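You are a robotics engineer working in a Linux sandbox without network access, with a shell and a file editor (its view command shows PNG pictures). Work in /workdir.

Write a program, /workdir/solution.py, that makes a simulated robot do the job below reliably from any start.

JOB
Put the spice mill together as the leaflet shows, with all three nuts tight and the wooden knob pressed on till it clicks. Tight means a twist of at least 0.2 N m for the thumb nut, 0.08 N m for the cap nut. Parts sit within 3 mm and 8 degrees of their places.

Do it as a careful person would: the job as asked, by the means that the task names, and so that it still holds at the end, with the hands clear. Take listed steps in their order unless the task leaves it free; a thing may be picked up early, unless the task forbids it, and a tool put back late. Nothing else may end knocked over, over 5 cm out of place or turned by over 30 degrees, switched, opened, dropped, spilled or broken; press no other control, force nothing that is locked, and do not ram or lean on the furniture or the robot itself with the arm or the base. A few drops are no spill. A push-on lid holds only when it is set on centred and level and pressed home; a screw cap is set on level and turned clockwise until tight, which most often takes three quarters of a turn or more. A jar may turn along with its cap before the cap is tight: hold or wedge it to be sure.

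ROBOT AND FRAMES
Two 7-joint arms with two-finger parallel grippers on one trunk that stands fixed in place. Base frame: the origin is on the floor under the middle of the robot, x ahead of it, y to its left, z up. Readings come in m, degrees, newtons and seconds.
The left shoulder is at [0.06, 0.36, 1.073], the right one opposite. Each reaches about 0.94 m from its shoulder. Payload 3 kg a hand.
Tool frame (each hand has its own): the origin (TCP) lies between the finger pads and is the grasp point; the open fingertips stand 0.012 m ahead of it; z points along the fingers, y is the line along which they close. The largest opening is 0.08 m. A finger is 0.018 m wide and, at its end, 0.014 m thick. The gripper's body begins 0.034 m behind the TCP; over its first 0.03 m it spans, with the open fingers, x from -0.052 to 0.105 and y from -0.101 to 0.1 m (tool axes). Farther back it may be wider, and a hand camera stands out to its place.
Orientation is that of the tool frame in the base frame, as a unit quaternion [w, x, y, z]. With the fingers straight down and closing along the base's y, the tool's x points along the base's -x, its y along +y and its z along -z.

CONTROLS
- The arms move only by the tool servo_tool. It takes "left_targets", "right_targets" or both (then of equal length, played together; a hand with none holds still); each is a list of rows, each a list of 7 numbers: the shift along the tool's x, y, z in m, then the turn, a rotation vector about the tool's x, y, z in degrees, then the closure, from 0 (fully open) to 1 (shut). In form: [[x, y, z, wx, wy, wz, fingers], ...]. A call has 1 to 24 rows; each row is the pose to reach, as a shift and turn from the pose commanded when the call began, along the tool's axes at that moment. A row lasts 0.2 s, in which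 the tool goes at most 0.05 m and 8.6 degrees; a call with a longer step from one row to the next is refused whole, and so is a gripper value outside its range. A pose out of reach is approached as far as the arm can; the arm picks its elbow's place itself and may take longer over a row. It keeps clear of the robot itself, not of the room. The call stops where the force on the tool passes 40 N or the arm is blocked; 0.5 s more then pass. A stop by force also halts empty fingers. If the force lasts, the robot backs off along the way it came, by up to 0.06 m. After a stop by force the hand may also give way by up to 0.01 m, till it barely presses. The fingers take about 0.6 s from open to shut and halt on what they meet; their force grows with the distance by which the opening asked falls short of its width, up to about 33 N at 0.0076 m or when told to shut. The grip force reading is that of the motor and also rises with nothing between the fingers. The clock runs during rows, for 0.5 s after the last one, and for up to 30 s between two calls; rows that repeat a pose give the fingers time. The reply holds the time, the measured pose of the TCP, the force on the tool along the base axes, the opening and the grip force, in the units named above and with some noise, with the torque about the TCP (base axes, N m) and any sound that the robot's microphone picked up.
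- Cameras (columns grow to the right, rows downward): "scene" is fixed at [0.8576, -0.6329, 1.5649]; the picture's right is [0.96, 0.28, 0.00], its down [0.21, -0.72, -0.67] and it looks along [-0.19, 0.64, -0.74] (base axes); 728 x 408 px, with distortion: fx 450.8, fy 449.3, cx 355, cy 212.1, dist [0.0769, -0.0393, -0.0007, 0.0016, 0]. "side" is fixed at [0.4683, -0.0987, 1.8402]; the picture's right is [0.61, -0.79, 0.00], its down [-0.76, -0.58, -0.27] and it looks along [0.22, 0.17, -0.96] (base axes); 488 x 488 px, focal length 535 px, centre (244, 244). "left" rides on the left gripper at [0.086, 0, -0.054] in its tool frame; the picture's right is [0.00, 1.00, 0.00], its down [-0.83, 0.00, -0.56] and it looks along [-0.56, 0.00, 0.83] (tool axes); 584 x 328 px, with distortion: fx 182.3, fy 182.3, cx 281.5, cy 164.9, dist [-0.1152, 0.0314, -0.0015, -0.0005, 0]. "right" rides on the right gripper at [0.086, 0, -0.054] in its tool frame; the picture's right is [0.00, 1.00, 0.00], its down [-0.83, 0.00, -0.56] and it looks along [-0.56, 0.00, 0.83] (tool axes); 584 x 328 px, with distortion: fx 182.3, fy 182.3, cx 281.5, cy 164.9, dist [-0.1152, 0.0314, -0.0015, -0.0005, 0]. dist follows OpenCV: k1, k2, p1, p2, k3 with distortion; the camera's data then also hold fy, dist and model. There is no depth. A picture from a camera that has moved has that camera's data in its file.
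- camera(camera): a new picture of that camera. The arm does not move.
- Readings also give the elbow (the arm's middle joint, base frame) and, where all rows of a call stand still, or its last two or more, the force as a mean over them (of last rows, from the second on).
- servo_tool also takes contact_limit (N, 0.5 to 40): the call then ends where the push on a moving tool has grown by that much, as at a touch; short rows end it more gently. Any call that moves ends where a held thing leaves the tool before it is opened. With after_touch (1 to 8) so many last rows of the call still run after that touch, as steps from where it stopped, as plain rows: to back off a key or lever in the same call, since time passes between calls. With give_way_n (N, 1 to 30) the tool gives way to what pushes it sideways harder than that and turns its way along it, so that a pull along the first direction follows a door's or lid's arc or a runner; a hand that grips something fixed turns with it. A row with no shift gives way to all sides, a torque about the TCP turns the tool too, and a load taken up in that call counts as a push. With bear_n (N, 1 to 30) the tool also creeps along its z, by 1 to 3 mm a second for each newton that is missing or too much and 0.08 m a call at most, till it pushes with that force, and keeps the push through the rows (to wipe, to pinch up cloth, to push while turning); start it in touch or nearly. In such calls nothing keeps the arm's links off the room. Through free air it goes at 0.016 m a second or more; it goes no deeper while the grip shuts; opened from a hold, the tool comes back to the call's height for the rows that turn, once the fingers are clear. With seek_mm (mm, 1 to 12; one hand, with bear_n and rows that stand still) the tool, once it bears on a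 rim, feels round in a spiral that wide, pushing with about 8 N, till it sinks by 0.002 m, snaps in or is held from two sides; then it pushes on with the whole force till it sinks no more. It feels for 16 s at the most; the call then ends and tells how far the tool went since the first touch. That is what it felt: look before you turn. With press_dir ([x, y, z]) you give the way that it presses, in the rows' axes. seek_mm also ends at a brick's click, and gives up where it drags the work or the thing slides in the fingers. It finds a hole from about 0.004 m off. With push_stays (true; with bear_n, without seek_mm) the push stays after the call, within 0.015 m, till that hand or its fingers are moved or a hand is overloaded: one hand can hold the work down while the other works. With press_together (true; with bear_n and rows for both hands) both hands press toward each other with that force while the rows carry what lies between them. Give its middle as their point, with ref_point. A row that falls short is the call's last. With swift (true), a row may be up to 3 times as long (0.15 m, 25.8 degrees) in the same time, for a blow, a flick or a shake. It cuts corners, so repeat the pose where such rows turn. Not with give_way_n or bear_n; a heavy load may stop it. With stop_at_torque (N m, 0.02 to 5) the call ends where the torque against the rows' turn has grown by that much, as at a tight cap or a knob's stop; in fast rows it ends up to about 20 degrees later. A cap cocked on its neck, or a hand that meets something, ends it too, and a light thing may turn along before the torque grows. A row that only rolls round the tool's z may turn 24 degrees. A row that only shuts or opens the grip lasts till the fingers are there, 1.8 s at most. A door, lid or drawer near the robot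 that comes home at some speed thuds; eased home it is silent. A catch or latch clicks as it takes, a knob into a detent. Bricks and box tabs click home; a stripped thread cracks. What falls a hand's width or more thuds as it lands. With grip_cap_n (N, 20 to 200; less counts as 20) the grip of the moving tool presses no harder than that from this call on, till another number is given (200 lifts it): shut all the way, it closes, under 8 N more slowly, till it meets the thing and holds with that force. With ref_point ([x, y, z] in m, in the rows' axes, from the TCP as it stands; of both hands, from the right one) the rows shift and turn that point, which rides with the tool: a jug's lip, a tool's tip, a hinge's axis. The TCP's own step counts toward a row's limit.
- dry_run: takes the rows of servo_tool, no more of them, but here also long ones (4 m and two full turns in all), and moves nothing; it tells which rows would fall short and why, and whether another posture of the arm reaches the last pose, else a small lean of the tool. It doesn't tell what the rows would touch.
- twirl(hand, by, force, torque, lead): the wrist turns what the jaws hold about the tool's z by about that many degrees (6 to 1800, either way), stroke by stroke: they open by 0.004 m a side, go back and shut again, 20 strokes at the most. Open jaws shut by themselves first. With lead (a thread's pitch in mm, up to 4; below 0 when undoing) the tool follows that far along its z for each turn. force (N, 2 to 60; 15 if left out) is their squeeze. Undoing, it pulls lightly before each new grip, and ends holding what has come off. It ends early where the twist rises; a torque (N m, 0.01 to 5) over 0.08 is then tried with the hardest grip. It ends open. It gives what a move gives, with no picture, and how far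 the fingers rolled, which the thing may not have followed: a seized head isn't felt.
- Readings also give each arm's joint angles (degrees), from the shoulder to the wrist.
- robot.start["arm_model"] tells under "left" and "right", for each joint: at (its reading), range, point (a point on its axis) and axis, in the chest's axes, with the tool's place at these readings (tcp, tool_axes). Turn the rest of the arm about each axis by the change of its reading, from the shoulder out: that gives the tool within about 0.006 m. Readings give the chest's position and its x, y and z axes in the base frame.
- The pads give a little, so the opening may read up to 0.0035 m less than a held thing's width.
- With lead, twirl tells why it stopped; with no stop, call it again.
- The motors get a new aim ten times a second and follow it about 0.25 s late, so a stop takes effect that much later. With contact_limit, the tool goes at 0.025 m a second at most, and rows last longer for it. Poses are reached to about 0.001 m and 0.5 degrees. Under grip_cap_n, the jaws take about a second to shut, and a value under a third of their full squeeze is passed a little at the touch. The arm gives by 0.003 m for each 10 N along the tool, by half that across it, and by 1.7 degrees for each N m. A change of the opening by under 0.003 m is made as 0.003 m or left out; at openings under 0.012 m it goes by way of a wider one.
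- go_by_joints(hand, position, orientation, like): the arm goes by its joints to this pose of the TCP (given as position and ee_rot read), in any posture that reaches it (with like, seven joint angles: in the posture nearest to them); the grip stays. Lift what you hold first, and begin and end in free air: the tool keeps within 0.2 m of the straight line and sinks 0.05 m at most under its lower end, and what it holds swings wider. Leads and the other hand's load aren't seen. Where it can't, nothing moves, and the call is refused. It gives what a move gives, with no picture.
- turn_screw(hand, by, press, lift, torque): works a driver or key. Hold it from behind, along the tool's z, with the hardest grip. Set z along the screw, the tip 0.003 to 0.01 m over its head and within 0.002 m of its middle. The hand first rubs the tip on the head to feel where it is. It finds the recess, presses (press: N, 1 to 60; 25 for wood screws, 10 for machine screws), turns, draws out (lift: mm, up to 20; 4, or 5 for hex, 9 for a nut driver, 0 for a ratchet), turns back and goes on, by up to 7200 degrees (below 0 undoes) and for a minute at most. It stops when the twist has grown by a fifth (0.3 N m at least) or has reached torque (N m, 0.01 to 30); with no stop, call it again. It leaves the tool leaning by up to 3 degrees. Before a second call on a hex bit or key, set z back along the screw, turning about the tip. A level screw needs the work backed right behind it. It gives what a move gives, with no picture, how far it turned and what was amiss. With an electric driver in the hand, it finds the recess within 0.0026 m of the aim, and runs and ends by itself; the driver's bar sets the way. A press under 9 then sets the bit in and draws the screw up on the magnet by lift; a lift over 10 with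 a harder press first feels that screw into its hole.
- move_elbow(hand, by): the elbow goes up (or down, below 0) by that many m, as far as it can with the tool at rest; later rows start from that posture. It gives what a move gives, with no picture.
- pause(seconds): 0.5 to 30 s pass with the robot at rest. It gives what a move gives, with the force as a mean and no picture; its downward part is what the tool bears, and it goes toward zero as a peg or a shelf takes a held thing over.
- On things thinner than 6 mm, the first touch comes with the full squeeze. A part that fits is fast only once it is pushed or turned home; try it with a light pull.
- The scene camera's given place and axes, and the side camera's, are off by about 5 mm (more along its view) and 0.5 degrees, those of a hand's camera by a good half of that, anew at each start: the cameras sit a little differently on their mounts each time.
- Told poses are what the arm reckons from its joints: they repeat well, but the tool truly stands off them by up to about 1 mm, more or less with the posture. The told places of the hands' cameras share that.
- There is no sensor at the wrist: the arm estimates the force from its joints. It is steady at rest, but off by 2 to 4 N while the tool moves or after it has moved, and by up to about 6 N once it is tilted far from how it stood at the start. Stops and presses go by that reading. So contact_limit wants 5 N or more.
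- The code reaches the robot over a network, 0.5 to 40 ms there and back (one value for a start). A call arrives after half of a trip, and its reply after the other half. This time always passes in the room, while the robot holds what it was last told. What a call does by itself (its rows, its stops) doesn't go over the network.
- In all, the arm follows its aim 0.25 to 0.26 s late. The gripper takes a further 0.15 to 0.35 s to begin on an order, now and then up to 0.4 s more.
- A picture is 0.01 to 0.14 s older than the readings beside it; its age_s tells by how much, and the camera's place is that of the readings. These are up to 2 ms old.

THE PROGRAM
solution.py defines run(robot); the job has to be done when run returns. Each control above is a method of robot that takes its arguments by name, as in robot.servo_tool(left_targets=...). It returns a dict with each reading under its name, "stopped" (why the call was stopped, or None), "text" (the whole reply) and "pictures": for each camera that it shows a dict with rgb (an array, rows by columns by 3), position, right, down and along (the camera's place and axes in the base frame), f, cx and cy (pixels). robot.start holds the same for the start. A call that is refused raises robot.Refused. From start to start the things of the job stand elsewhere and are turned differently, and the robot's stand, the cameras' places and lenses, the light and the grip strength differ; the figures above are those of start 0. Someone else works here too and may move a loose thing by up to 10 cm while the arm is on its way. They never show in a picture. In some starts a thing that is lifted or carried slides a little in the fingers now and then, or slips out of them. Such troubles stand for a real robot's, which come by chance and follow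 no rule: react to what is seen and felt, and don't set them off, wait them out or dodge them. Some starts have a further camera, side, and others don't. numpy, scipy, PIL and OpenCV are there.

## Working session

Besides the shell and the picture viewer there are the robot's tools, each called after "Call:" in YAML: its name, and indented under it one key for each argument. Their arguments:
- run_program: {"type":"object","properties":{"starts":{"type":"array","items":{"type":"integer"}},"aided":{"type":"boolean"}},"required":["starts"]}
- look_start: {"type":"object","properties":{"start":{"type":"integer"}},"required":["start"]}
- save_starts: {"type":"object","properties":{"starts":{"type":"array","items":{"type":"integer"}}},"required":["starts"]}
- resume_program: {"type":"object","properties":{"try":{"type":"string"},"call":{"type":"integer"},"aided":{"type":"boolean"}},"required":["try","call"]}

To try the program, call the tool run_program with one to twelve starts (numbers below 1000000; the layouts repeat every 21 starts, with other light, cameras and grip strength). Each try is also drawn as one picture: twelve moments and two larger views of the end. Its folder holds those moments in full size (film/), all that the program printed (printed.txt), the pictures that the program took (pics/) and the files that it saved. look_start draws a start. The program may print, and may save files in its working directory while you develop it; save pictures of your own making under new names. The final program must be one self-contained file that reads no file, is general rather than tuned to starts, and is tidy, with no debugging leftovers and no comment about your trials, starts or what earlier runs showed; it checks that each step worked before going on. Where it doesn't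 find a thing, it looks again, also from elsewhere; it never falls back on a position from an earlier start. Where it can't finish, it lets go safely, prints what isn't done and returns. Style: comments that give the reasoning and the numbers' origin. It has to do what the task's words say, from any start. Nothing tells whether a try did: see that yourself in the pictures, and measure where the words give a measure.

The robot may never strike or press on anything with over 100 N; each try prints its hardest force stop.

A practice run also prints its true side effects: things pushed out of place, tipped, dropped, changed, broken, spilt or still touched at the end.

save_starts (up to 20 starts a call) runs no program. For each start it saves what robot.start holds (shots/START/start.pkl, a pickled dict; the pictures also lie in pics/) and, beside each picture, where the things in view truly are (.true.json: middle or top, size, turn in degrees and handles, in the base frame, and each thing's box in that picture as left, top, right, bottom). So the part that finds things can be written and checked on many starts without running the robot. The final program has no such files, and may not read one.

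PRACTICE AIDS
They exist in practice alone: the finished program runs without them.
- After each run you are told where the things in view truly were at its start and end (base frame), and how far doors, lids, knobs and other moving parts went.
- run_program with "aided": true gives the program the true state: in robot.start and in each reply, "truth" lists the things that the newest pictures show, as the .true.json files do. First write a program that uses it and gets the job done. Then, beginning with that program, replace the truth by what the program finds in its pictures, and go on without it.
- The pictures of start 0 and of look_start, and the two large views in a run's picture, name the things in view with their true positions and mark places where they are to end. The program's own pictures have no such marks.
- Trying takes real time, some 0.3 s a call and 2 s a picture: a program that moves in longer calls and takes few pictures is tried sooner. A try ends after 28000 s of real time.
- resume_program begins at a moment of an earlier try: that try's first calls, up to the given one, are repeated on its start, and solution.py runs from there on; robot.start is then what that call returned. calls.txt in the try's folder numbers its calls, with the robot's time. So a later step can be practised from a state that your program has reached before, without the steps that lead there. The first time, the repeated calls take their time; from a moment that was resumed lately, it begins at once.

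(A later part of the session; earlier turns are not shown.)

```bash
cd /workdir && cat runs/056_start1042/printed.txt | tail -40 && ls runs/056_start1042/pics | tail -20 && cat src/i_hands.py
```

```text
setback: the bridge is not where it was
setback: no hand can get at the bridge
setback: no hand can get at the bridge
setback: no hand can get at the bridge
setback: no hand can get at the bridge
setback: no hand can get at the bridge
setback: no hand can get at the bridge
setback: no hand can get at the bridge
not done: mount the bridge; mount the bush; mount the thumb nut; mount the second thumb nut; tighten the second thumb nut; tighten the thumb nut; mount the spacer; mount the crank; mount the cap nut; tighten the cap nut; set the knob on; press the knob home; turn the crank along the bridge
646_right.json
646_right.png
649_right.json
649_right.png
652_right.json
652_right.png
655_right.json
655_right.png
661_left.json
661_left.png
664_left.json
664_left.png
668_left.json
668_left.png
671_left.json
671_left.png
674_left.json
674_left.png
677_left.json
677_left.png


class Hands(Eyes):
    """Taking parts up and setting them down."""

    def __init__(self, robot):
        super().__init__(robot)
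        self.tried = np.zeros((0, 3))  # where a held part was to be put down after a mishap

    def takes(self, part, holds, *ignoring):
        return grips(self.arms, part, part.pose, self.cloud(part, *ignoring), holds)

    def choices(self, part, *ignoring):
        """In how many ways part can be grasped, with the parts in ignoring taken away."""
        holds = [*part.holds, *part.spare_holds, *fallen_holds(part, part.pose)]
        return sum(len(costs) for costs in self.takes(part, holds, *ignoring).values())

    def feasible(self, options, pose):
        """The first of the plans in options, for a part at pose, that the arm's joints allow."""
        for plan in options[:40:4]:
            if all(plan.arm.posture(place @ plan.grip) is not None for place in (pose, plan.goal)):
                return plan
        return None

    def free_places(self, part, keep_clear, place, yaws, near):
        """Where part, standing as place says and turned by one of yaws, can be set down 5 mm or more from all else.
        For spots 50 mm apart, the roomiest and nearest first, a list of poses with the cost of their lack of room."""
        spots = np.array([(x, y, TABLE) for x in range(630, 820, 15) for y in range(-320, 401, 15)], float)
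        spots = spots[self.ground.find_simplex(spots[:, :2]) >= 0]
        vacant = np.ones(CELLS.shape[:2], np.uint8)
        vacant[cells_of(np.vstack([self.cloud(part), keep_clear]))] = 0
        free, skin = cv2.distanceTransform(vacant, cv2.DIST_L2, 5) * CELL, place(part.shape.skin[::3])
        gaps = np.transpose([free[cells_of(spots[:, None] + skin @ turn(Z, yaw).T)].min(1) for yaw in yaws])
        merit = np.minimum(gaps.max(1), 50) - 0.05 * np.linalg.norm(spots - near, axis=1)
        chosen = []
        for index in np.argsort(-merit):
            if gaps[index].max() > 5 and all(flat(spots[index] - spots[other]) > 50 for other in chosen):
                chosen.append(index)
        return [[(max(20 - free, 0) / 3, Pose.upright(spots[index], yaw) @ place) for yaw, free in zip(yaws, gaps[index]) if free > 5]
                for index in chosen]

    def staging(self, part, keep_clear, seat, way):
        """A plan that stands part on a free spot, if seat is given on one from which it can be brought there."""
        cloud, takes = self.cloud(part), self.takes(part, [*part.holds, *part.spare_holds])
        centred = Pose(-(part.shape.low + part.shape.high) / 2 * [1, 1, 0])
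        yaws = part.pose.yaw + np.arange(0, part.period if part.period > 90 else 1, 20)
        for places in self.free_places(part, keep_clear, centred, yaws, part.pose.p) if takes and part.shape is not SHAFT else ():
            options = []
            for lack, goal in places:
                first = plans(part, takes, goal, cloud)
                if first:
                    second = plans(part, grips(self.arms, part, goal, cloud, part.holds), seat, cloud, way) if seat else []
                    if second or not seat:
                        options.append((lack + first[0].cost + (second[0].cost if seat else 0), first, second, goal))
            for _, first, second, goal in sorted(options, key=lambda option: option[0])[:3]:
                plan = self.feasible(first, part.pose)
                if plan and (not seat or self.feasible(second, goal)):
                    return plan
        return None

    def turnings(self, part, pose, cloud):
        """The turns about the line of a pinch that take a fallen part from pose to one of its rests, the best first:
        a cost, the rest, the arm, the hold, and how the part stands when it is let go."""
        found = []
        for ((arm, hold), costs), rest in itertools.product(grips(self.arms, part, pose, cloud, fallen_holds(part, pose)).items(), part.rests):
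            ups = np.array([rest.R[2] @ turn(Z, spin) * sign for spin in range(0, 360, part.period) for sign in (1, -1)[:1 + part.reversible]])
            nearness, tilt = max(((ups @ hold.tool.R @ pointing(0, tilt)[2]).max(), tilt) for tilt in range(-30, 53, 2))
            amiss = np.degrees(np.arccos(min(nearness, 1)))
            place = Pose(R=pointing(0, tilt)) @ hold.tool.inverse()
            place = place.shifted(-place(part.shape.middle) * [1, 1, 0] - Z * place(part.shape.points)[:, 2].min())
            # Where the fingers would meet the table first, the part is let go a few millimetres over it.
            lift = max(0, 2 - headroom((place @ hold.tool).shifted(Z * TABLE), hand_boxes(hold.width)))
            if amiss < (35 if rest.lean > 12 else 21) and lift < 9:
                cost = costs[0] + 20 * ((rest.lean > 12) + (rest.lean > 135)) + rest.lean / 8 + amiss / 3 + lift
                cost += 15 * (amiss > 3 and not topples(part.shape, place.R[2], ups[np.argmax(ups @ place.R[2])]))
                found.append((cost, rest, arm, hold, place.shifted(Z * lift)))
        return sorted(found, key=lambda turning: turning[0])

    def righting(self, part, keep_clear):
        """A plan that turns a fallen part toward upright. The hand tilts through 82 degrees at most, so what lies upside
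        down is first laid on its side, and that in such a place and way that the next hold can be taken."""
        def promising(plan, rest):
            lying = Pose.upright([*plan.goal(part.shape.middle)[:2], TABLE], bearing(plan.goal.R[:, 2]) - bearing(rest.R[:, 2])) @ rest
            if part.shape is SHAFT:
                return plans(part, grips(self.arms, part, lying, cloud, fallen_holds(part, lying)), self.case.pose @ part.seat, cloud)
            return (rest.lean < 12 or grips(self.arms, part, lying, cloud, part.holds)
                    or any(after.lean < 12 for _, after, *_ in self.turnings(part, lying, cloud)))

        cloud, options = self.cloud(part), {}
        for cost, rest, arm, hold, place in self.turnings(part, part.pose, cloud)[:6]:
            for rank, places in enumerate(self.free_places(part, keep_clear, place, range(0, 360, 30), part.pose.p)[:6]):
                for lack, goal in places:
                    plan = Plan(cost + rank / 2 + lack + effort(arm, goal @ hold.tool, hold.width + 6, cloud), arm, hold.tool, hold.width, goal)
                    outcome = rest, rank, round(bearing(goal.R[:, 2]) / 30) % 12
                    if plan.cost < (options[outcome].cost if outcome in options else np.inf):
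                        options[outcome] = plan
        options = [(plan, rest) for (rest, *_), plan in sorted(options.items(), key=lambda option: option[1].cost)[:60]]
        hopeful = (plan for plan, rest in options if promising(plan, rest) and self.feasible([plan], part.pose))
        return next(hopeful, None) or self.feasible([plan for plan, rest in options if rest.lean < part.pose.lean - 20], part.pose)

    def pick(self, part, plan):
        """Grasp part as plan says and lift it. False if it stands elsewhere than was thought, so that it needs a new plan."""
        arm, thought = plan.arm, part.pose
        arm.fingers(opening_for(plan.width))
        taking, placing = part.pose @ plan.grip, plan.goal @ plan.grip
        way = approach(part.pose, taking)
        self.travel(arm, taking.shifted(way * 48), taking, placing.shifted(Z * part.entry), placing)
        self.confirm(arm, part, 8)
        if flat(part.pose.p - thought.p) > 4 or part.pose.angle_to(thought) > 8:
            return False
        for height in (22, 0):
            if not arm.move((part.pose @ plan.grip).shifted(way * height), step=5, contact_limit=7):
                raise Mishap(f"the fingers did not get down to the {part.name}")
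            self.confirm(arm, part, 1.5)
        arm.settle(part.pose @ plan.grip)
        arm.fingers(0)
        self.note("grasped", arm, plan.width)
        if arm.width < 1.5 or abs(arm.width - plan.width) > (5 if part.tipped else 2.5):
            raise Mishap(f"the fingers did not get the {part.name}")
        if not self.over_seat(part):
            part.taken_from = part.pose
        # The pads have drawn the part to their middle.
        held = arm.pose.inverse() @ part.pose
        arm.held = arm.took = held.shifted(Y * (plan.grip.inverse().p[1] - held.p[1]))
        arm.load, arm.girth, part.pose, part.astray = part, arm.width, None, False
        # A drawer that has slipped at its slot may lie with its far end under the slot's upper edge.
        in_slot = part.shape is DRAWER and flat(thought([0, 83, 0]) - self.case.pose([0, -45, 0])) < 20
        free = [arm.pose.shifted(Z - 22 * self.case.pose.R[:, 1])] * in_slot
        if not arm.move(*free, [arm.pose, *free][-1].shifted(Z * 25), step=5, contact_limit=10):
            raise Mishap(f"the {part.name} was held up or lost")
        return True

    def lower(self, arm, tool, beyond=2.5):
        """Go down to tool until something bears the part; returns how far over tool that was."""
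        for _ in range(4):
            before = arm.pose.p[2]
            arm.move(tool.shifted(-Z * beyond), step=4, contact_limit=6)
            if arm.lost or arm.short:
                raise Mishap(f"the {arm.load.name} was lost, or the arm fell short")
            # The force reading wanders by a few newtons, so a stop counts only if the hand then gets no farther.
            if arm.pose.p[2] < tool.p[2] + 1 or arm.pose.p[2] > before - 0.6:
                break
        return arm.pose.p[2] - tool.p[2]

    def release(self, arm, way=Z, by=50):
        """Open the jaws a little and draw the hand away."""
        part, arm.load = arm.load, None
        part.pose = arm.pose @ arm.held
        arm.fingers(arm.width + 6)
        if not arm.withdraw(way * by):
            raise Mishap(f"the hand caught on something as it left the {part.name}")

    def set_down(self, arm, goal):
        """Let the held part go on the table, at goal."""
        part, tool = arm.load, goal @ arm.held.inverse()
        self.travel(arm, tool.shifted(Z * 30), tool)
        self.lower(arm, tool, 1.0)
        self.release(arm)
        part.pose = part.pose.shifted(Z * (goal.p[2] - part.pose.p[2]))

    def put_down(self, arm):
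        """Set the held part down as it lay, where there is room for it and the hand is at ease. No spot is tried twice."""
        part = arm.load
        lay, cloud = Pose(R=part.taken_from.R), self.cloud(part)
        lay = lay.shifted(-lay(part.shape.middle) * [1, 1, 0] - Z * lay(part.shape.points)[:, 2].min())
        spots = self.free_places(part, self.tried, lay, [0], part.taken_from.p)[:12]
        options = [(rank / 2 + lack + effort(arm, goal @ arm.held.inverse(), arm.width + 6, cloud), goal) for rank, [(lack, goal)] in enumerate(spots)]
        _, goal = min([(99, part.taken_from), *options], key=lambda option: option[0])
        self.note("put down", arm, part, goal, _)
        self.tried = np.vstack([self.tried, goal.p])
        self.set_down(arm, goal)

    def set_aside(self, part, keep_clear, seat=None, way=Z):
        """Move part to a free spot, away from the points of keep_clear. If it has fallen over, turn it toward upright.
        False if no hand can do so."""
        for _ in range(4):
            tipped = part.tipped
            plan = self.staging(part, keep_clear, seat, way) or (self.righting(part, keep_clear) if tipped else None)
            self.note("plan", part, plan)
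            if plan is None:
                break
            if self.pick(part, plan):
                self.set_down(plan.arm, plan.goal)
                if tipped:
                    self.examine(part, part.pose(part.shape.middle))
                else:
                    part.pose = Pose.upright(part.pose.p, part.pose.yaw)
                return True
        return False

    def make_room(self, part, keep_clear):
        """Set aside the one or two neighbours that keep the hand from part most; False if that does no good."""
        neighbours = sorted(self.movable(part), key=lambda other: flat(other.pose.p - part.pose.p))[:4]
        around = np.vstack([keep_clear, *(part.pose(part.shape.skin[::5]) + heading(way) * 45 for way in range(0, 360, 45))])
        now = self.choices(part)
        for count in (1, 2):
            gains = {group: self.choices(part, *group) for group in itertools.combinations(neighbours, count)}
            for group in sorted(gains, key=gains.get, reverse=True):
                if gains[group] > 1.2 * now and all(self.set_aside(other, around) for other in group):
                    return True
        return False

    def in_way(self, swept, *but):
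        """The loose parts that stand within 4 mm of the points of swept."""
        tree = cKDTree(swept)
        return [part for part in self.movable(*but) if tree.query(part.pose(part.shape.skin), distance_upper_bound=4)[0].min() < 4]

    def clear_way(self, swept, *but):
        """Set aside the loose parts that are in the way of the points of swept."""
        for _ in range(10):
            blocking = self.in_way(swept, *but)
            if not blocking:
                return
            if not any(self.set_aside(part, swept) for part in blocking) and not self.make_room(blocking[0], swept):
                break
        raise Mishap(f"the {blocking[0].name} stands in the way")

    def open_way(self, part, options, swept, way=Z):
        """Choose how to slide part over the points of swept, and clear the way for it and for the hand. An option is a cost,
        an arm, the jaws' opening and the tool's poses; to set parts aside for the hand counts as 10 more."""
        def cost(option, cloud):
            extra, arm, opening, poses = option
            return extra + max(effort(arm, pose, opening, cloud, way) for pose in poses)

        everything, fixed = self.cloud(part), self.cloud(part, *self.movable())
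        best = min(options, key=lambda option: min(cost(option, everything), cost(option, fixed) + 10))
        self.note("way", part, best[1].name, best[2], cost(best, everything), cost(best, fixed))
        if cost(best, fixed) == np.inf:
            raise Mishap(f"the {part.name} is out of reach")
        _, arm, opening, poses = best
        self.clear_way(np.vstack([swept, *(hand_points(pose, opening) for pose in poses)]), part)
        return arm, opening, part.pose.inverse() @ poses[0]

    def dragging(self, part, shift, seat, fixed):
        """The merit of sliding part by shift, among the points of fixed and the loose parts."""
        skin, axis, pose = part.pose(part.shape.walls[::3]), part.pose.R[:, 2], part.pose.shifted(shift)
        swept, tree = [skin + shift * share for share in np.linspace(0, 1.1, 12)], cKDTree(fixed)
        start, *gaps = (tree.query(points)[0].min() for points in swept)
        if min(gaps) < min(start, 6) - 1:
            return -np.inf
        # It should come to be graspable, best of all straight for its seat, or else nearer and into the open.
        takes, middle = grips(self.arms, part, pose.shifted(-5 * unit(shift)), fixed, [*part.holds, *fallen_holds(part, pose)]), pose(part.shape.middle)
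        gain = 60 * bool(takes) + max([0, *(40 - 2 * plan.cost for plan in plans(part, takes, seat, fixed))]) + 0.3 * min(gaps[-1], 90)
        loss = 0.5 * max(min(flat(middle - arm.shoulder) for arm in self.arms) - 760, 0) + 100 * (self.ground.find_simplex(middle[:2]) < 0)
        # Dragged along its axis, a fallen part doesn't roll from under the fingertips, and one that stands on edge topples.
        loss += 0.2 * flat(shift) + 0.7 * abs(shift @ np.cross(Z, axis)) + 0.1 * shift @ axis
        return gain - loss - 25 * len(self.in_way(np.vstack(swept), part))

    def drag(self, part, seat):
        """Slide a part that no hand can grasp to a better place, with the shut fingertips pressed on its top.
        They rub more than the table does, need little room and, pointing outward, reach far."""
        skin, fixed = part.pose(part.shape.walls), self.cloud(part, *self.movable())
        top = skin[np.argmax(skin[:, 2] - np.hypot(*(skin - part.pose(part.shape.middle))[:, :2].T))]
        touches = [on_edge(top, pointing(toward, tilt)) for toward in range(0, 360, 20) for tilt in (15, 35, 50, 60)]
        touches = [(arm, touch) for touch in touches if gap(touch.shifted(Z * 5), hand_boxes(0), skin) > 1
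                   for arm in self.arms if effort(arm, touch, 0, fixed) < np.inf]
        shifts = [heading(bearing(part.pose.R[:, 2]) + way) * by for way in range(0, 360, 20) for by in (25, 45, 70, 100, 140) if touches]
        merits = np.array([self.dragging(part, shift, seat, fixed) for shift in shifts])
        for shift in (shifts[index] for index in np.argsort(-merits)[:15] if merits[index] > -np.inf):
            options = [(0, arm, 0, [touch.shifted(shift * share) for share in (0, 0.5, 1)]) for arm, touch in touches]
            if any(all(effort(arm, pose, 0, fixed) < np.inf for pose in poses) for _, arm, _, poses in options):
                break
        else:
            raise Mishap(f"no hand can get at the {part.name}")
        arm, _, touch = self.open_way(part, options, np.vstack([skin + shift * share for share in np.linspace(0, 1.1, 12)]))
        arm.fingers(0)
        self.travel(arm, (part.pose @ touch).shifted(Z * 45), part.pose @ touch, (part.pose @ touch).shifted(shift))
        if arm.look().shows(skin).mean() > 0.35:  # shut fingers that are tilted far hide a small part
            self.confirm(arm, part, 8)
        touch = (part.pose @ touch).shifted(-3.5 * unit(shift))  # from before a dome's crown the fingertips would slide off
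        if not arm.move(touch.shifted(Z * 4), step=5, contact_limit=7):
            raise Mishap(f"the fingertips did not get down to the {part.name}")
        # The top is found by feel. The arm gives by 2 to 3 mm for each 10 N, which is about what it should press with.
        arm.move(touch.shifted(-Z * 7), step=1, contact_limit=6)
        arm.move(arm.pose.shifted(-Z * 2.5))
        self.note("pressed", arm, arm.pose.p - touch.p)
        arm.move(arm.pose.shifted(shift), step=4, contact_limit=22)
        self.note("drag", arm, part, shift, arm.pose.p - touch.p)
        part.pose = part.pose.shifted((arm.pose.p - touch.p) * [1, 1, 0])
        arm.withdraw(Z * 47)
        # It may have lagged behind the fingertips, or rolled on.
        self.examine(part, part.pose(part.shape.middle))

    def stir(self):
        """What has a missing part's colour but fits none of its rests most likely leans on a neighbour.
        Push it into the open with the shut fingertips, a little above its middle and to 20 mm past it."""
        glimpses, self.glimpses = [glimpse for glimpse in self.glimpses if glimpse[1].pose is None], []
        if not glimpses or self.ground is None:
            return
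        _, part, pose = max(glimpses, key=lambda glimpse: glimpse[0])
        spot, skin, cloud = pose(part.shape.middle), pose(part.shape.skin[::3]), self.cloud(part)
        tree, options = cKDTree(cloud), []
        for way in map(heading, range(0, 360, 30)):
            back = ((spot - skin) @ way).max()
            crowded = max(25 - min(tree.query(skin + way * (back + by))[0].min() for by in (10, 30)), 0) / 2
            for arm, toward, tilt, up in itertools.product(self.arms, range(0, 360, 45), (5, 35), (7, 15)):
                poses = [on_edge(spot + Z * up + way * by, pointing(toward, tilt)) for by in (-back - 35, -back, 0, 20)]
                cost = crowded + up / 2 + 20 * (self.ground.find_simplex((spot + way * (back + 50))[:2]) < 0)
                cost += effort(arm, poses[0], 0, np.vstack([cloud, skin, skin + Z * 15]))
                if cost < np.inf:
                    options.append((cost + max(effort(arm, tool, 0, cloud) for tool in poses[1:]), arm, poses[0], poses[-1]))
        cost, arm, start, end = min(options, key=lambda option: option[0], default=[np.inf] * 4)
        self.note("stir", part, spot, cost, *([] if cost == np.inf else [arm, start, end.p - start.p]))
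        if cost < np.inf:
            arm.fingers(0)
            self.travel(arm, start.shifted(Z * 45), start, end)
            if arm.move(start, step=5, contact_limit=7):
                arm.move(end, step=4, contact_limit=12)
            self.note("stirred", arm, arm.pose.p - end.p)
            arm.withdraw(Z * 45)

    def fetch(self, part, seat, way=Z, keep_clear=np.zeros((0, 3))):
        """Get part into a hand, held so that it can go to seat; returns the plan."""
        for _ in range(12):
            if part.pose is None:
                raise Mishap(f"the {part.name} was not found")
            # What lies aslope is first set down level. The shaft can't stand by itself, so it goes straight from the table to its seat.
            takes = self.takes(part, fallen_holds(part, part.pose) if part.shape is SHAFT and part.tipped else [] if part.pose.lean > 4 else part.holds)
            plan = self.feasible(plans(part, takes, seat, self.cloud(part), way), part.pose)
            self.note("plan", part, plan)
            if plan:
                if self.pick(part, plan):
                    return plan
            elif not self.set_aside(part, keep_clear, seat, way) and not self.make_room(part, keep_clear):
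                if self.over_seat(part) or part.shape is SHAFT and not part.tipped:
                    break
                self.drag(part, seat)
        raise Mishap(f"the {part.name} could not be taken")
```

View /workdir/runs/056_start1042/film.png

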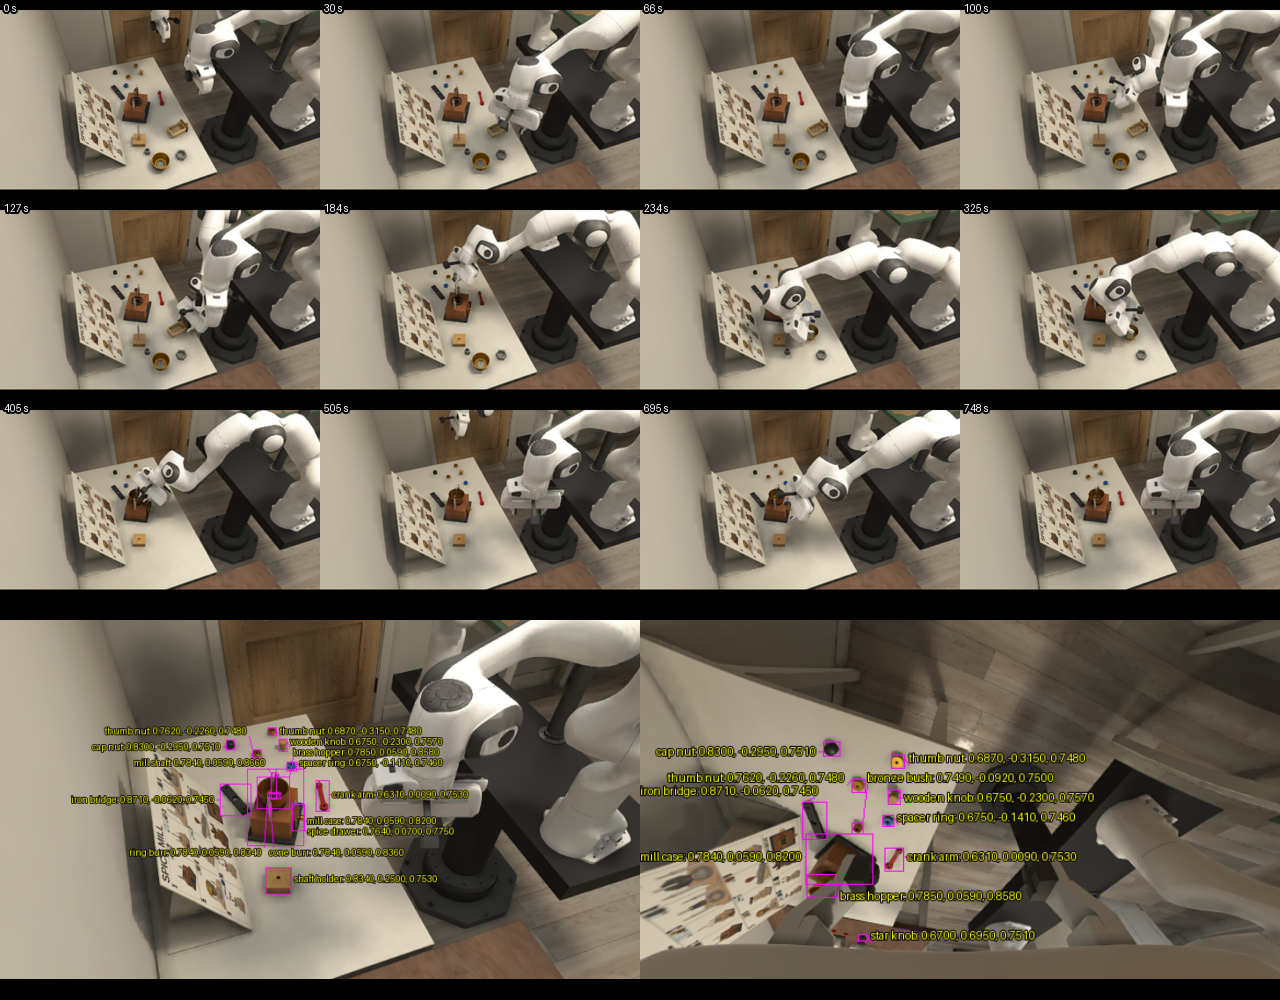

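```bash
cd /workdir && cat sim.py && cat src/e_plan.py
```

```text
# offline kinematic sim: real planning and sequencing, perfect-ish perception
import sys,types,glob,time,pickle,traceback,os
os.environ['OMP_NUM_THREADS']='1'; os.environ['OPENBLAS_NUM_THREADS']='1'
exec(open('lib.py').read())
LAY=pickle.load(open('layouts.pkl','rb')); LF=pickle.load(open('leaflets.pkl','rb'))
START=pickle.load(open('shots/0/start.pkl','rb')); START={k:v for k,v in START.items() if k!='pictures'}
PARTS=make_parts()
def show(P): return f"({P.p[0]:.0f},{P.p[1]:.0f}) y{P.yaw:.0f}"+(f" lean{P.lean:.0f}" if P.lean>5 else '')
def foot(n,P): return P(PARTS[n].shape.skin[::3])[:,:2]
def gapto(W,n,P):
    oth=np.vstack([foot(m,Q) for m,Q in W.items() if m!=n and m!='shaft'])
    return cKDTree(oth).query(foot(n,P))[0].min()
def layout(s,rng):
    if s<21:
        L=LAY[s]; W={n:Pose.upright([v[0],v[1],TABLE],v[2]) for n,v in L.items()}
        W.setdefault('holder',W['shaft']); W['leaflet']=Pose(*LF.get(s,LF[6]))
    else:
        W={'leaflet':Pose(*LF[rng.choice(list(LF))])}
        for n in ['case','shaft','drawer','hopper','bridge','crank','ring','cone','bush','spacer','thumb nut','second thumb nut','cap nut','knob']:
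            a=np.array([LAY[k][n] for k in LAY]); m='holder' if n=='shaft' else n
            for k in range(3000):
                v=rng.uniform(a.min(0),a.max(0)); P=Pose.upright([v[0],v[1],TABLE],v[2])
                if n=='case' and gapto(W,m,P)>8 or gapto(W,m,P)>22-k/200: break
            W[m]=P
    W['shaft']=W['holder'].shifted(Z*7); return W
class Refused(Exception): pass
class Robot:
    Refused=Refused
    def __init__(self,W,log):
        self.start=START; self.W=W; self.log=log; self.P={}; self.w={'left':80,'right':80}; self.att={}; self.t=0; self.hits=set()
        for n in self.w:
            w,x,y,z=START[n+'_ee_rot']; self.P[n]=Pose(np.array(START[n+'_position'])*1000,Rotation.from_quat([x,y,z,w]).as_matrix())
    def reply(self,**k):
        r={'stopped':None,'t':self.t,'heard':'snap',**k}
        for n,P in self.P.items():
            x,y,z,w=Rotation.from_matrix(P.R).as_quat()
            r.update({n+'_position':P.p/1000,n+'_ee_rot':[w,x,y,z],n+'_gripper_width':self.w[n]/1000,n+'_joint angles':[0,20,0,90,0,50,0]})
        return r
    def servo_tool(self,left_targets=None,right_targets=None,**o):
        n='left' if left_targets else 'right'; rows=left_targets or right_targets; P0=self.P[n]; sh=np.array([60,360*(1 if n=='left' else -1),1073.])
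        self.t+=0.5+0.2*len(rows)
        for r in rows:
            P=P0@Pose(np.array(r[:3])*1000,Rotation.from_rotvec(r[3:6],degrees=True).as_matrix())
            if stretch(sh,P)>722: self.log.append(f'<short {traceback.extract_stack()[-7].name}>'); return self.reply(**{'out of reach':1})
            self.P[n]=P
        if n in self.att:
            m,H=self.att[n]; new=self.P[n]@H
            if m=='case': self.move_case(new)
            else: self.W[m]=new
        want=80*(1-rows[-1][6])
        if n in self.att and want>self.w[n]+1: self.drop(self.att.pop(n)[0]); self.w[n]=want
        elif n not in self.att:
            self.w[n]=want
            fn=[f.name for f in traceback.extract_stack()]
            if want<1 and 'fingers' in fn and ('pick' in fn or fn[-4]=='draw_case' or fn[-4]=='aim'):
                m=self.job.target if 'pick' in fn else 'case' if fn[-4]=='draw_case' else 'crank'
                self.att[n]=(m,self.P[n].inverse()@self.W[m]); self.w[n]=self.job.tw if 'pick' in fn else 30 if m=='case' else 5
        return self.reply()
    def move_case(self,new):
        new=Pose.upright([*new.p[:2],TABLE],new.yaw); self.W['case']=new
    def drop(self,m):
        P=self.W[m]; part=PARTS[m]
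        if m=='case': return
        if P(part.shape.points)[:,2].min()<TABLE+12 and not (m in('shaft','drawer') and P.p[2]>TABLE+5 and P.lean<5):
            best=max(((rest,k) for rest in part.rests for k in range(0,360,part.period)),key=lambda o:max((o[0].R[2]@turn(Z,o[1])*s)@P.R[2] for s in (1,-1)[:1+part.reversible]))[0]
            yaw=P.yaw if best.lean<5 else bearing(P.R[:,2])-bearing(best.R[:,2]) if best.lean<175 else 0
            self.W[m]=Pose.upright([*P(part.shape.middle)[:2],TABLE],yaw)@best
    def dry_run(self,**k): return {}
    def pause(self,seconds): return self.reply()
    def go_by_joints(self,hand,position,orientation,like=None):
        w,x,y,z=orientation; self.P[hand]=Pose(np.array(position)*1000,Rotation.from_quat([x,y,z,w]).as_matrix()); return self.reply()
    def twirl(self,hand,by,**k): return self.reply(**{'fingers rolled':2300,'stopped':'torque asked'})
class Sim(Job):
    def noisy(self,n,s=0.6,a=1.0):
        P=self.robot.W[n]; return P.shifted([*self.rng.normal(0,s,2),0]).turned(Z,self.rng.normal(0,a)*(PARTS[n].period>10))
    def note(self,what,*x):
        L=self.robot.log
        if what=='plan' and x[1] is None and self.verbose: L.append(f'[no plan {x[0].name} {show(x[0].pose)}]')
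        if what=='plan' and x[1] is not None and x[1].cost>11: L.append(f'[{x[0].name} cost {x[1].cost:.0f}]')
        if what=='mishap':
            L.append(f'!{x[0]}')
            if not isinstance(x[0],Mishap): L.append(traceback.format_exc())
            elif self.setbacks>=2 or self.verbose>1: pickle.dump({n:(P.p,P.R) for n,P in self.robot.W.items()},open(f'tmp/fail_{self.tag}.pkl','wb')); raise KeyboardInterrupt
        if what=='way': L.append(f'(way {x[0].name} {x[1]} {x[2]} c{x[3]:.0f}/{x[4]:.0f})')
        if what=='drag':
            a,p,shift,got=x; W=self.robot.W; P=W[p.name]; ax=P.R[:,2]; got=got*[1,1,0]; L.append(f'(drag {p.name} {a.name} {got[:2].round()})')
            if flat(ax)>0.5:
                along=unit(ax*[1,1,0]); side=np.cross(Z,along)
                if p.period==10 or p.name=='cone': got=along*(got@along)+side*np.clip(got@side/2,-12,12)
                elif p.name in('bridge','crank','drawer') and abs(got@along)>20:
                    W[p.name]=P.turned(side,np.sign(got@along)*90,P(p.shape.middle)).shifted(along*np.sign(got@along)*15); W[p.name]=W[p.name].shifted(Z*(TABLE-W[p.name](p.shape.points)[:,2].min())); self.robot.drop(p.name); return
            W[p.name]=P.shifted(got)
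        if what=='rise' and self.verbose==-1:
            t=f'{x[0].name[:6]} {x[1][0]:.0f},{x[1][1]:.0f}>{x[2](x[0].shape.middle)[0]:.0f},{x[2](x[0].shape.middle)[1]:.0f}^{x[2].p[2]-TABLE:.0f};'
            if t not in L: L.append(t)
        if what=='draw': L.append(f'(draw {flat(x[1]):.0f})')
    def survey(self):
        for n,p in self.parts.items():
            if not p.seated: p.pose=self.noisy(n,0.6,15 if n=='cone' else 1) if n!='leaflet' else self.robot.W[n]; p.astray=False
        self.ground=self.ground or self.find_ground()
    def find_ground(self): return Delaunay(self.cloud(self.parts["leaflet"])[::20, :2])
    def examine(self,part,near): part.pose=self.noisy(part.name); part.astray=False
    def confirm(self,arm,part,reach):
        if part.seated: return
        if flat(self.robot.W[part.name].p-part.pose.p)>max(reach,3)+6: raise Mishap(f'{part.name} moved')
        part.pose=self.noisy(part.name,0.3,0.3)
    def see_case(self,view,reach=3,hiding=()): self.move_case(self.noisy('case',0.2,0.1))
    def see_crank(self,*a): self.turn_crank(Pose.upright(self.parts['crank'].pose.p,self.robot.W['crank'].yaw))
    def sight(self,arm): pass
    def gauge(self,*a): pass
    def inspect(self,arm,part,expected=False):
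        self.overlook(arm,part.seat.p[2]); part.pose=Pose.upright((self.case.pose@self.seat_of(part)).p,part.pose.yaw); part.seated=True; self.robot.W[part.name]=part.pose
    def set_aside(self,part,*a,**k):
        b=part.pose; r=Job.set_aside(self,part,*a,**k); self.robot.log.append(f'({part.name}>{show(part.pose) if r else None})'); return r
    def pick(self,part,plan):
        self.target,self.tw=part.name,plan.width; W=self.robot.W; rng=self.rng
        if part.name in self.shove:
            self.shove.remove(part.name); n='holder' if part.name=='shaft' else part.name
            for _ in range(200):
                P=W[n].shifted(heading(rng.uniform(0,360))*rng.uniform(30,100)).turned(Z,rng.normal(0,3))
                f=foot(n,P)
                if gapto(W,n,P)>10 and f[:,0].min()>560 and -410<f[:,1].min() and f[:,1].max()<540 and max(stretch(a.shoulder,Pose(P.p,pointing(0,35))) for a in self.arms)>0:
                    self.robot.log.append(f'<{n} {show(W[n])} shoved {show(P)}>'); W[n]=P
                    if n=='holder': W['shaft']=P.shifted(Z*7)
                    break
        return Job.pick(self,part,plan)
Arm.look=lambda s:types.SimpleNamespace(shows=lambda p:np.ones(3))
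def one(s,seed,shoves,verbose=0,W=None):
    rng=np.random.default_rng([s,seed]); log=[]; W=W or layout(s,rng); rb=Robot(W,log); job=Sim(rb); rb.job=job; job.rng=rng; job.verbose=verbose; job.tag=f'{s}_{seed}'
    job.shove=list(rng.choice([n for n in PARTS if PARTS[n].holds],shoves,replace=False)); t0=time.time(); ok='FAIL'
    try:
        for st in job.steps():
            if not job.attempt(*st[1:]): break
        else: ok='ok'
    except KeyboardInterrupt: ok=f'FAIL at {st[0]}'
    return f"{s}/{seed} {ok} {time.time()-t0:.0f}s "+' '.join(log)
_p=print
def print(*a,**k): pass
if __name__=='__main__':
    seed,shoves=int(sys.argv[1]),int(sys.argv[2])
    for s in sys.argv[3:]: _p(one(int(s),seed,shoves,int(os.environ.get('V',0))),flush=True)


class Hold:
    """A way to hold a part: the tool's pose in the part's axes, the part's width there, and the turns
    about the part's own axis at which the same hold can be taken. cost ranks it among the others."""

    def __init__(self, tool, width, turns, cost):
        self.tool, self.width, self.turns, self.cost = tool, width, turns, cost


ALL_ROUND = range(0, 360, 10)


def pinches(width, point, tilts, turns=ALL_ROUND, toward=0, cost=0.0):
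    """Holds with upright pads and the TCP at point. The first tilt is the best."""
    return [Hold(Pose(point, pointing(toward, tilt)), width, turns, cost + abs(tilt - tilts[0]) / 15) for tilt in tilts]


class Part:
    """One thing on the table. period is the turn after which it looks the same (10 stands for round) and seat
    its place in the case's axes. Counted from that place upward, it begins to go over the shaft or a stud
    at entry, can last catch on something at ledge, and is let go at short. girths tell where it can be pinched
    when it has fallen over: a point, the line of the pinch (None: across its axis) and the width there."""

    def __init__(self, name, shape, material, period, seat=None, entry=0, ledge=0, short=0, holds=(), girths=()):
        self.name, self.shape, self.material, self.period = name, shape, material, period
        self.seat = None if seat is None else Pose(seat)
        self.entry, self.ledge, self.short = entry, ledge, short
        self.holds, self.spare_holds, self.girths = holds, (), girths
        self.long, self.lengthwise = shape in (SHAFT, BRIDGE, CRANK, DRAWER), {SHAFT: Z, DRAWER: Y}.get(shape, X)
        self.reversible = shape in (RING, BRIDGE, SPACER)  # the same either way up
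        self.pose, self.taken_from, self.turned = None, None, 0.0
        self.seated, self.astray = False, False  # astray: it may have fallen over

    @property
    def tipped(self):
        return self.pose.lean > 12

    @cached_property
    def rests(self):
        return [rest for rest in rests(self.shape, self.period) if rest.lean < 170 or not self.reversible]

    @cached_property
    def props(self):
        """How else it may come to lie: a long part with one end raised by a neighbour, a thumb nut poised
        on the rims of its neck and its head, and any part level on a nut or on the holder."""
        across = unit(np.cross(Z, self.rests[0].R @ self.lengthwise))
        sloping = [self.rests[0].turned(across, slope) for slope in ((-22, -14, -7, 7, 14, 22) if self.long else (40,) * (self.shape is NUT))]
        return [*(pose.shifted(-Z * pose(self.shape.points)[:, 2].min()) for pose in sloping), *(self.rests[0].shifted(Z * up) for up in (13, 23))]


def make_parts():
    """All things, the large and plainly coloured ones first: in this order they are looked for."""
    # At a tilt of 35 degrees the hand's camera looks straight down, past the held part onto its seat.
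    # A tilted fingertip's lowest corner lies 15 mm under the TCP; the heights keep it 1.5 mm or more over the table
    # and over what lies round the seat. Cone and ring go 80 mm down the shaft, which passes the palm at 42 degrees.
    tilts, along_bar = (35, 45, 25, 15), (10, 0, 20, 30, 40, -10, -20)
    # The hopper is wider than the jaws, so they take its wall, which leans by 21 degrees, at the rim.
    rim = [Hold(Pose([-38.5, 0, 38.9], turn(Y, -21) @ pointing(side, 38)), 4.0, ALL_ROUND, 0) for side in (-90, 90)]
    bar = [hold for x in (-28, 0, 28) for hold in pinches(26, (x, 0, 16.7), along_bar, (0, 180))]
    # The crank's hub turns in the fingers until it lies flat on them, at 30 degrees to its arm.
    hub = pinches(23.4, (0, 0, 16.7), along_bar, (-30, 30, 150, 210)) + pinches(25.5, (0, 0, 16.7), along_bar, (0, 180), cost=3)

    def girths(level, width, height):
        return [((0, 0, level), None, width), ((0, 0, height / 2), Z, height)]

    def thumb_nut(name, stud):
        return Part(name, NUT, "brass", 10, (stud, 0, 150), 10, 10, 6, pinches(26.8, (0, 0, 19), (*tilts, 0)), girths(10, 26.8, 15))

    parts = [Part("case", CASE, "dark wood", 360), Part("leaflet", LEAFLET, None, 360),
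             Part("hopper", HOPPER, "brass", 10, (0, 0, 97), 95, 8, 0, rim, [((0, 0, 5), None, 60)]),
             Part("holder", HOLDER, "pale wood", 90),
             Part("shaft", SHAFT, "rod", 10, (0, 0, 60.5), 20, 20, 0, pinches(9.4, (0, 0, 100), tilts),
                  [((0, 0, level), None, 9.4) for level in (98, 62, 8)]),
             Part("drawer", DRAWER, "pale wood", 360, (0, -52, 14), 0, 0, 0, pinches(59, (0, -4.5, 30), (45, 35), [0], 90),
                  [((0, 41, 14), X, 52), ((0, 12, 24), X, 52), ((0, 81.5, 30), Y, 3.5)]),
             Part("bridge", BRIDGE, "iron", 180, (0, 0, 140), 52, 20, 0, bar),
             Part("crank", CRANK, "red", 360, (0, 0, 172), 20, 9, 0, hub, [((85, 0, 22), X, 5.5)]),
             Part("spacer", SPACER, "blue", 10, (0, 0, 160), 32, 11, 0, pinches(27.8, (0, 0, 17), tilts), girths(6, 27.8, 12)),
             Part("ring", RING, "steel", 60, (0, 0, 84), 108, 9, 0, pinches(44.6, (0, -6, 26), (42, 50), range(0, 360, 60), 90), girths(10.6, 48, 21.3)),
             Part("bush", BUSH, "bronze", 10, (0, 0, 140), 52, 10, 0, pinches(23.4, (0, 0, 26.5), tilts), [*girths(15, 23.4, 20), ((0, 0, 4), None, 15.5)]),
             thumb_nut("thumb nut", STUDS[0]), thumb_nut("second thumb nut", STUDS[1]),
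             # The crank's far end gives by 10 mm under a light push, so the knob goes below its seat.
             Part("knob", KNOB, "pale wood", 10, (85, 0, 182), 16, 5, -5, pinches(25.8, (0, 0, 33), tilts), girths(26, 25.8, 34)),
             Part("cap nut", CAP, "iron", 10, (0, 0, 182), 10, 10, 6, pinches(26.2, (0, 0, 19), (*tilts, 0)), girths(8, 26.2, 21)),
             # Held low on its taper, the cone is let go on the shaft's hexagon and slides the rest of the way.
             Part("cone", CONE, "steel", 60, (0, 0, 84), 108, 17, 6, pinches(25.5, (-6, 0, 21), (42, 50), range(0, 360, 5)), girths(9, 26, 24))]
    parts = {part.name: part for part in parts}
    parts["crank"].spare_holds = [hold for toward in range(0, 360, 30) for hold in pinches(5.9, (85, 0, 27), (35, 45), [0], toward)]
    parts["drawer"].spare_holds = [hold for toward in (90, 270) for y in (25, 70) for hold in pinches(52, (0, y, 31), (20, 0, 40), [0], toward)]
    return parts


def fallen_holds(part, pose):
    """The holds on a part that has fallen over and lies at pose. The pad's middle is at a girth or, near the table, its lowest corner."""
    holds, axis, walls = [], pose.R[:, 2], pose(part.shape.walls)
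    for point, line, width in part.girths if pose.lean > 12 else ():
        if line is not None:
            lines = [pose.R @ line] * int(abs(pose.R[2] @ line) < 0.4)
        else:
            lines = [np.cross(Z, axis)] if flat(axis) > 0.5 else [heading(angle) for angle in range(0, 180, 15)]
        # Beyond these tilts the camera or the housing opposite it meets the table.
        for across, side, tilt in itertools.product(lines, (-90, 90), (-30, -15, 0, 20, 35, 50)):
            R, corner = pointing(bearing(across) + side, tilt), np.array([-9 * np.sign(tilt), 0, 12])
            inward = np.array([0, 0, 4]) - corner
            on_pad = corner + inward * min(1, (pose(point)[2] - TABLE - 1.5) / (R @ inward)[2])
            tool = Pose(pose(point) - R @ on_pad, R)
            # The pads must not overlap a shoulder that is wider than the girth.
            x, y, z = abs(tool.inverse()(walls) - Z * 1.5).T
            if not ((x < 9) & (z < 10.5) & (y > width / 2 + 2) & (y < opening_for(width) / 2)).any():
                holds.append(Hold(pose.inverse() @ tool, width, [0], 0))
    return holds


def on_edge(point, R):
    """The tool's pose with axes R that has the lowest edge of the tilted fingertips at point."""
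    return Pose(point - R @ [-9, 0, 12], R)


def hand_boxes(opening):
    """The hand as boxes (lowest and highest corner) in the tool's axes; the fingertips come first."""
    half = opening / 2
    fingers = [((-x, half, z0), (x, half + y, z1)) for x, y, z0, z1 in
               ((9, 14, -9, 12), (9.5, 17.5, -14, -9), (10, 21.5, -19, -14), (11, 26, -36, -19))]
    boxes = [box for low, high in fingers for box in ((low, high), ((low[0], -high[1], low[2]), (high[0], -low[1], high[2])))]
    return np.array(boxes + [((-17, -101, -70), (17, 101, -34)), ((-32, -103, -110), (32, 103, -70)),  # palm
                             ((-53, -35, -95), (-17, 35, -44)),  # the housing opposite the camera
                             ((17, -16, -80), (80, 16, -65)), ((78, -14, -80), (106, 14, -46)),  # camera
                             ((-50, -50, -260), (50, 50, -110))], float)  # wrist


def hand_points(tool, opening):
    """Points at most 5 mm apart in as much of the hand as is low enough to meet a part on the table."""
    grids = [np.meshgrid(*(np.linspace(a, b, int((b - a) / 5) + 2) for a, b in zip(*box))) for box in hand_boxes(opening)]
    points = tool(np.vstack([np.stack(grid, -1).reshape(-1, 3) for grid in grids]))
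    return points[points[:, 2] < TABLE + 50]


def gap(pose, boxes, cloud, within=25.0):
    """The least distance, up to within, between boxes that stand at pose and the points of cloud."""
    points = pose.inverse()(cloud)
    points = points[((points > boxes[:, 0].min(0) - within) & (points < boxes[:, 1].max(0) + within)).all(1)]
    for low, high in boxes if len(points) else ():
        outside = np.maximum(np.maximum(low - points, points - high), 0)
        within = min(within, float(np.sqrt(np.einsum("ij,ij->i", outside, outside).min())))
    return within


def wrist_of(arm, tool):
    back = arm.shoulder - tool.p
    return tool.p - tool.R[:, 2] * 207 + 88 * unit(back - tool.R[:, 2] * (back @ tool.R[:, 2]))


def wrist_gap(arm, tool, cloud):
    """The wrist's joints fill a ball of 75 mm, and the forearm joins them from the side, up to 125 mm from its middle."""
    wrist = wrist_of(arm, tool)
    side = 70 * unit(np.cross(wrist - arm.shoulder, Z))
    return min(float(np.linalg.norm(cloud - middle, axis=1).min(initial=500.0)) - radius
               for middle, radius in ((wrist, 75), (wrist + side, 55), (wrist - side, 55)))


def headroom(tool, boxes):
    """How far the lowest corner of boxes, which stand at tool, is over the table."""
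    return tool(np.stack([np.where(corner, boxes[:, 1], boxes[:, 0]) for corner in itertools.product((0, 1), repeat=3)]))[..., 2].min() - TABLE


def room(arm, tool, opening, cloud, way=Z):
    """The least gap between the hand and the points of cloud or the table, as it comes to tool from along way."""
    boxes = hand_boxes(opening)
    cloud = cloud[np.hypot(*(cloud - tool.p)[:, :2].T) < 330]
    gaps = [gap(tool.shifted(way * lift), boxes, cloud, 10) for lift in (0, 8, 20, 40, 70, 110)]
    # The fingertips are meant to come within 1.5 mm of the table.
    tips = np.inf if headroom(tool, boxes[:8]) > 0.5 else 0
    return min(tips, headroom(tool, boxes[8:]), wrist_gap(arm, tool, cloud), *gaps)


def wrist_bend(arm, tool):
    """Roughly the sixth joint's angle with the elbow up, from the upper arm's 327 mm and the forearm's 393 mm."""
    out = heading(bearing(tool.p - arm.shoulder))
    wrist = wrist_of(arm, tool) - arm.shoulder
    span = np.linalg.norm(wrist)
    inner = np.arccos(np.clip((393 ** 2 + span ** 2 - 327 ** 2) / (2 * 393 * span), -1, 1))
    return 78 + np.degrees(np.arcsin(wrist[2] / span) - inner - np.arctan2(tool.R[:, 2] @ out, -tool.R[2, 2]))


def strain(arm, tool):
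    """How ill a pose suits the arm; infinite where it is out of reach, near the wrist's dead zone or too far from upright."""
    length = max(stretch(arm.shoulder, tool.shifted(Z * lift)) for lift in (0, 60))
    twist = (arm.winding(tool) - bearing(tool.p - arm.shoulder)) * arm.side
    if length > 714 or not -35 < twist < 290 or tool.lean < 118 or abs(tool.R[2, 1]) > 0.5:
        return np.inf
    # The sixth joint ends at -33 degrees. At 0 the wrist is straight, and may flip over and wind up to its stops;
    # fingers that point down, or to the arm's own side, keep it bent.
    bend = wrist_bend(arm, tool)
    aside = np.degrees(np.arcsin(tool.R[:, 2] @ heading(bearing(tool.p - arm.shoulder) + 90 * arm.side)))
    risk = max(18 - max(bend, aside), 0) / 8 + max(-18 - bend, 0) / 6
    return max(length - 690, 0) / 10 + abs(twist - 15) / 60 + risk + arm.stalls * (2 * risk + 2)


def effort(arm, tool, opening, cloud, way=Z, wanted=7.0):
    """The cost of bringing the hand to tool: its strain, and each millimetre of room that is lacking."""
    cost = strain(arm, tool)
    if cost < np.inf:
        free = room(arm, tool, opening, cloud, way)
        cost += max(wanted - free, 0) if free > 1.2 else np.inf
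    return cost


class Plan:
    """One move of a part: the arm, the tool's pose in the part's axes, the jaws' width and where the part goes."""

    def __init__(self, cost, arm, grip, width, goal):
        self.cost, self.arm, self.grip, self.width, self.goal = cost, arm, grip, width, goal


def opening_for(width):
    return min(80.0, width + 16)


def approach(pose, tool):
    """The way back from a grip on a part at pose. Fingers come straight down to what stands, and along their own line to what has fallen."""
    return -tool.R[:, 2] if pose.lean > 12 else Z


def grips(arms, part, pose, cloud, holds):
    """The holds that can be taken on part at pose, as {(arm, hold): {turn: cost}}."""
    def cost(arm, hold, angle):
        tool, opening = pose @ Pose.upright((0, 0, 0), angle) @ hold.tool, opening_for(hold.width)
        way = approach(pose, tool)
        total = effort(arm, tool, opening, cloud, way)
        if way is not Z and total < np.inf:
            own = pose(part.shape.walls)
            if room(arm, tool, opening, own, way) < 1.2 or effort(arm, tool.shifted(way * 48), opening, np.vstack([cloud, own])) == np.inf:
                return np.inf
        return total

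    holds = [hold for hold in holds if gap(hold.tool, hand_boxes(0)[8:], part.shape.walls) > 3]
    found = {(arm, hold): {angle: cost(arm, hold, angle) for angle in hold.turns} for arm in arms for hold in holds}
    found = {key: {angle: cost for angle, cost in costs.items() if cost < np.inf} for key, costs in found.items()}
    return {key: costs for key, costs in found.items() if costs}


def plans(part, takes, goal, cloud, way=Z):
    """The moves that bring part from one of the grips in takes to goal, or to a pose that looks like it; best first."""
    found = []
    for (arm, hold), costs in takes.items():
        placing = {}
        for (angle, cost), spin in itertools.product(costs.items(), range(0, 360, part.period)):
            total = (angle + spin) % 360
            if total not in placing:
                placing[total] = effort(arm, goal @ Pose.upright((0, 0, 0), total) @ hold.tool, hold.width + 5, cloud, way, 5.0)
            if placing[total] < np.inf:
                found.append((cost + placing[total] + hold.cost, arm, hold, angle, spin))
    found.sort(key=lambda option: option[0])
    return [Plan(cost, arm, Pose.upright((0, 0, 0), angle) @ hold.tool, hold.width, goal.turned(Z, spin))
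            for cost, arm, hold, angle, spin in found[:200]]
```

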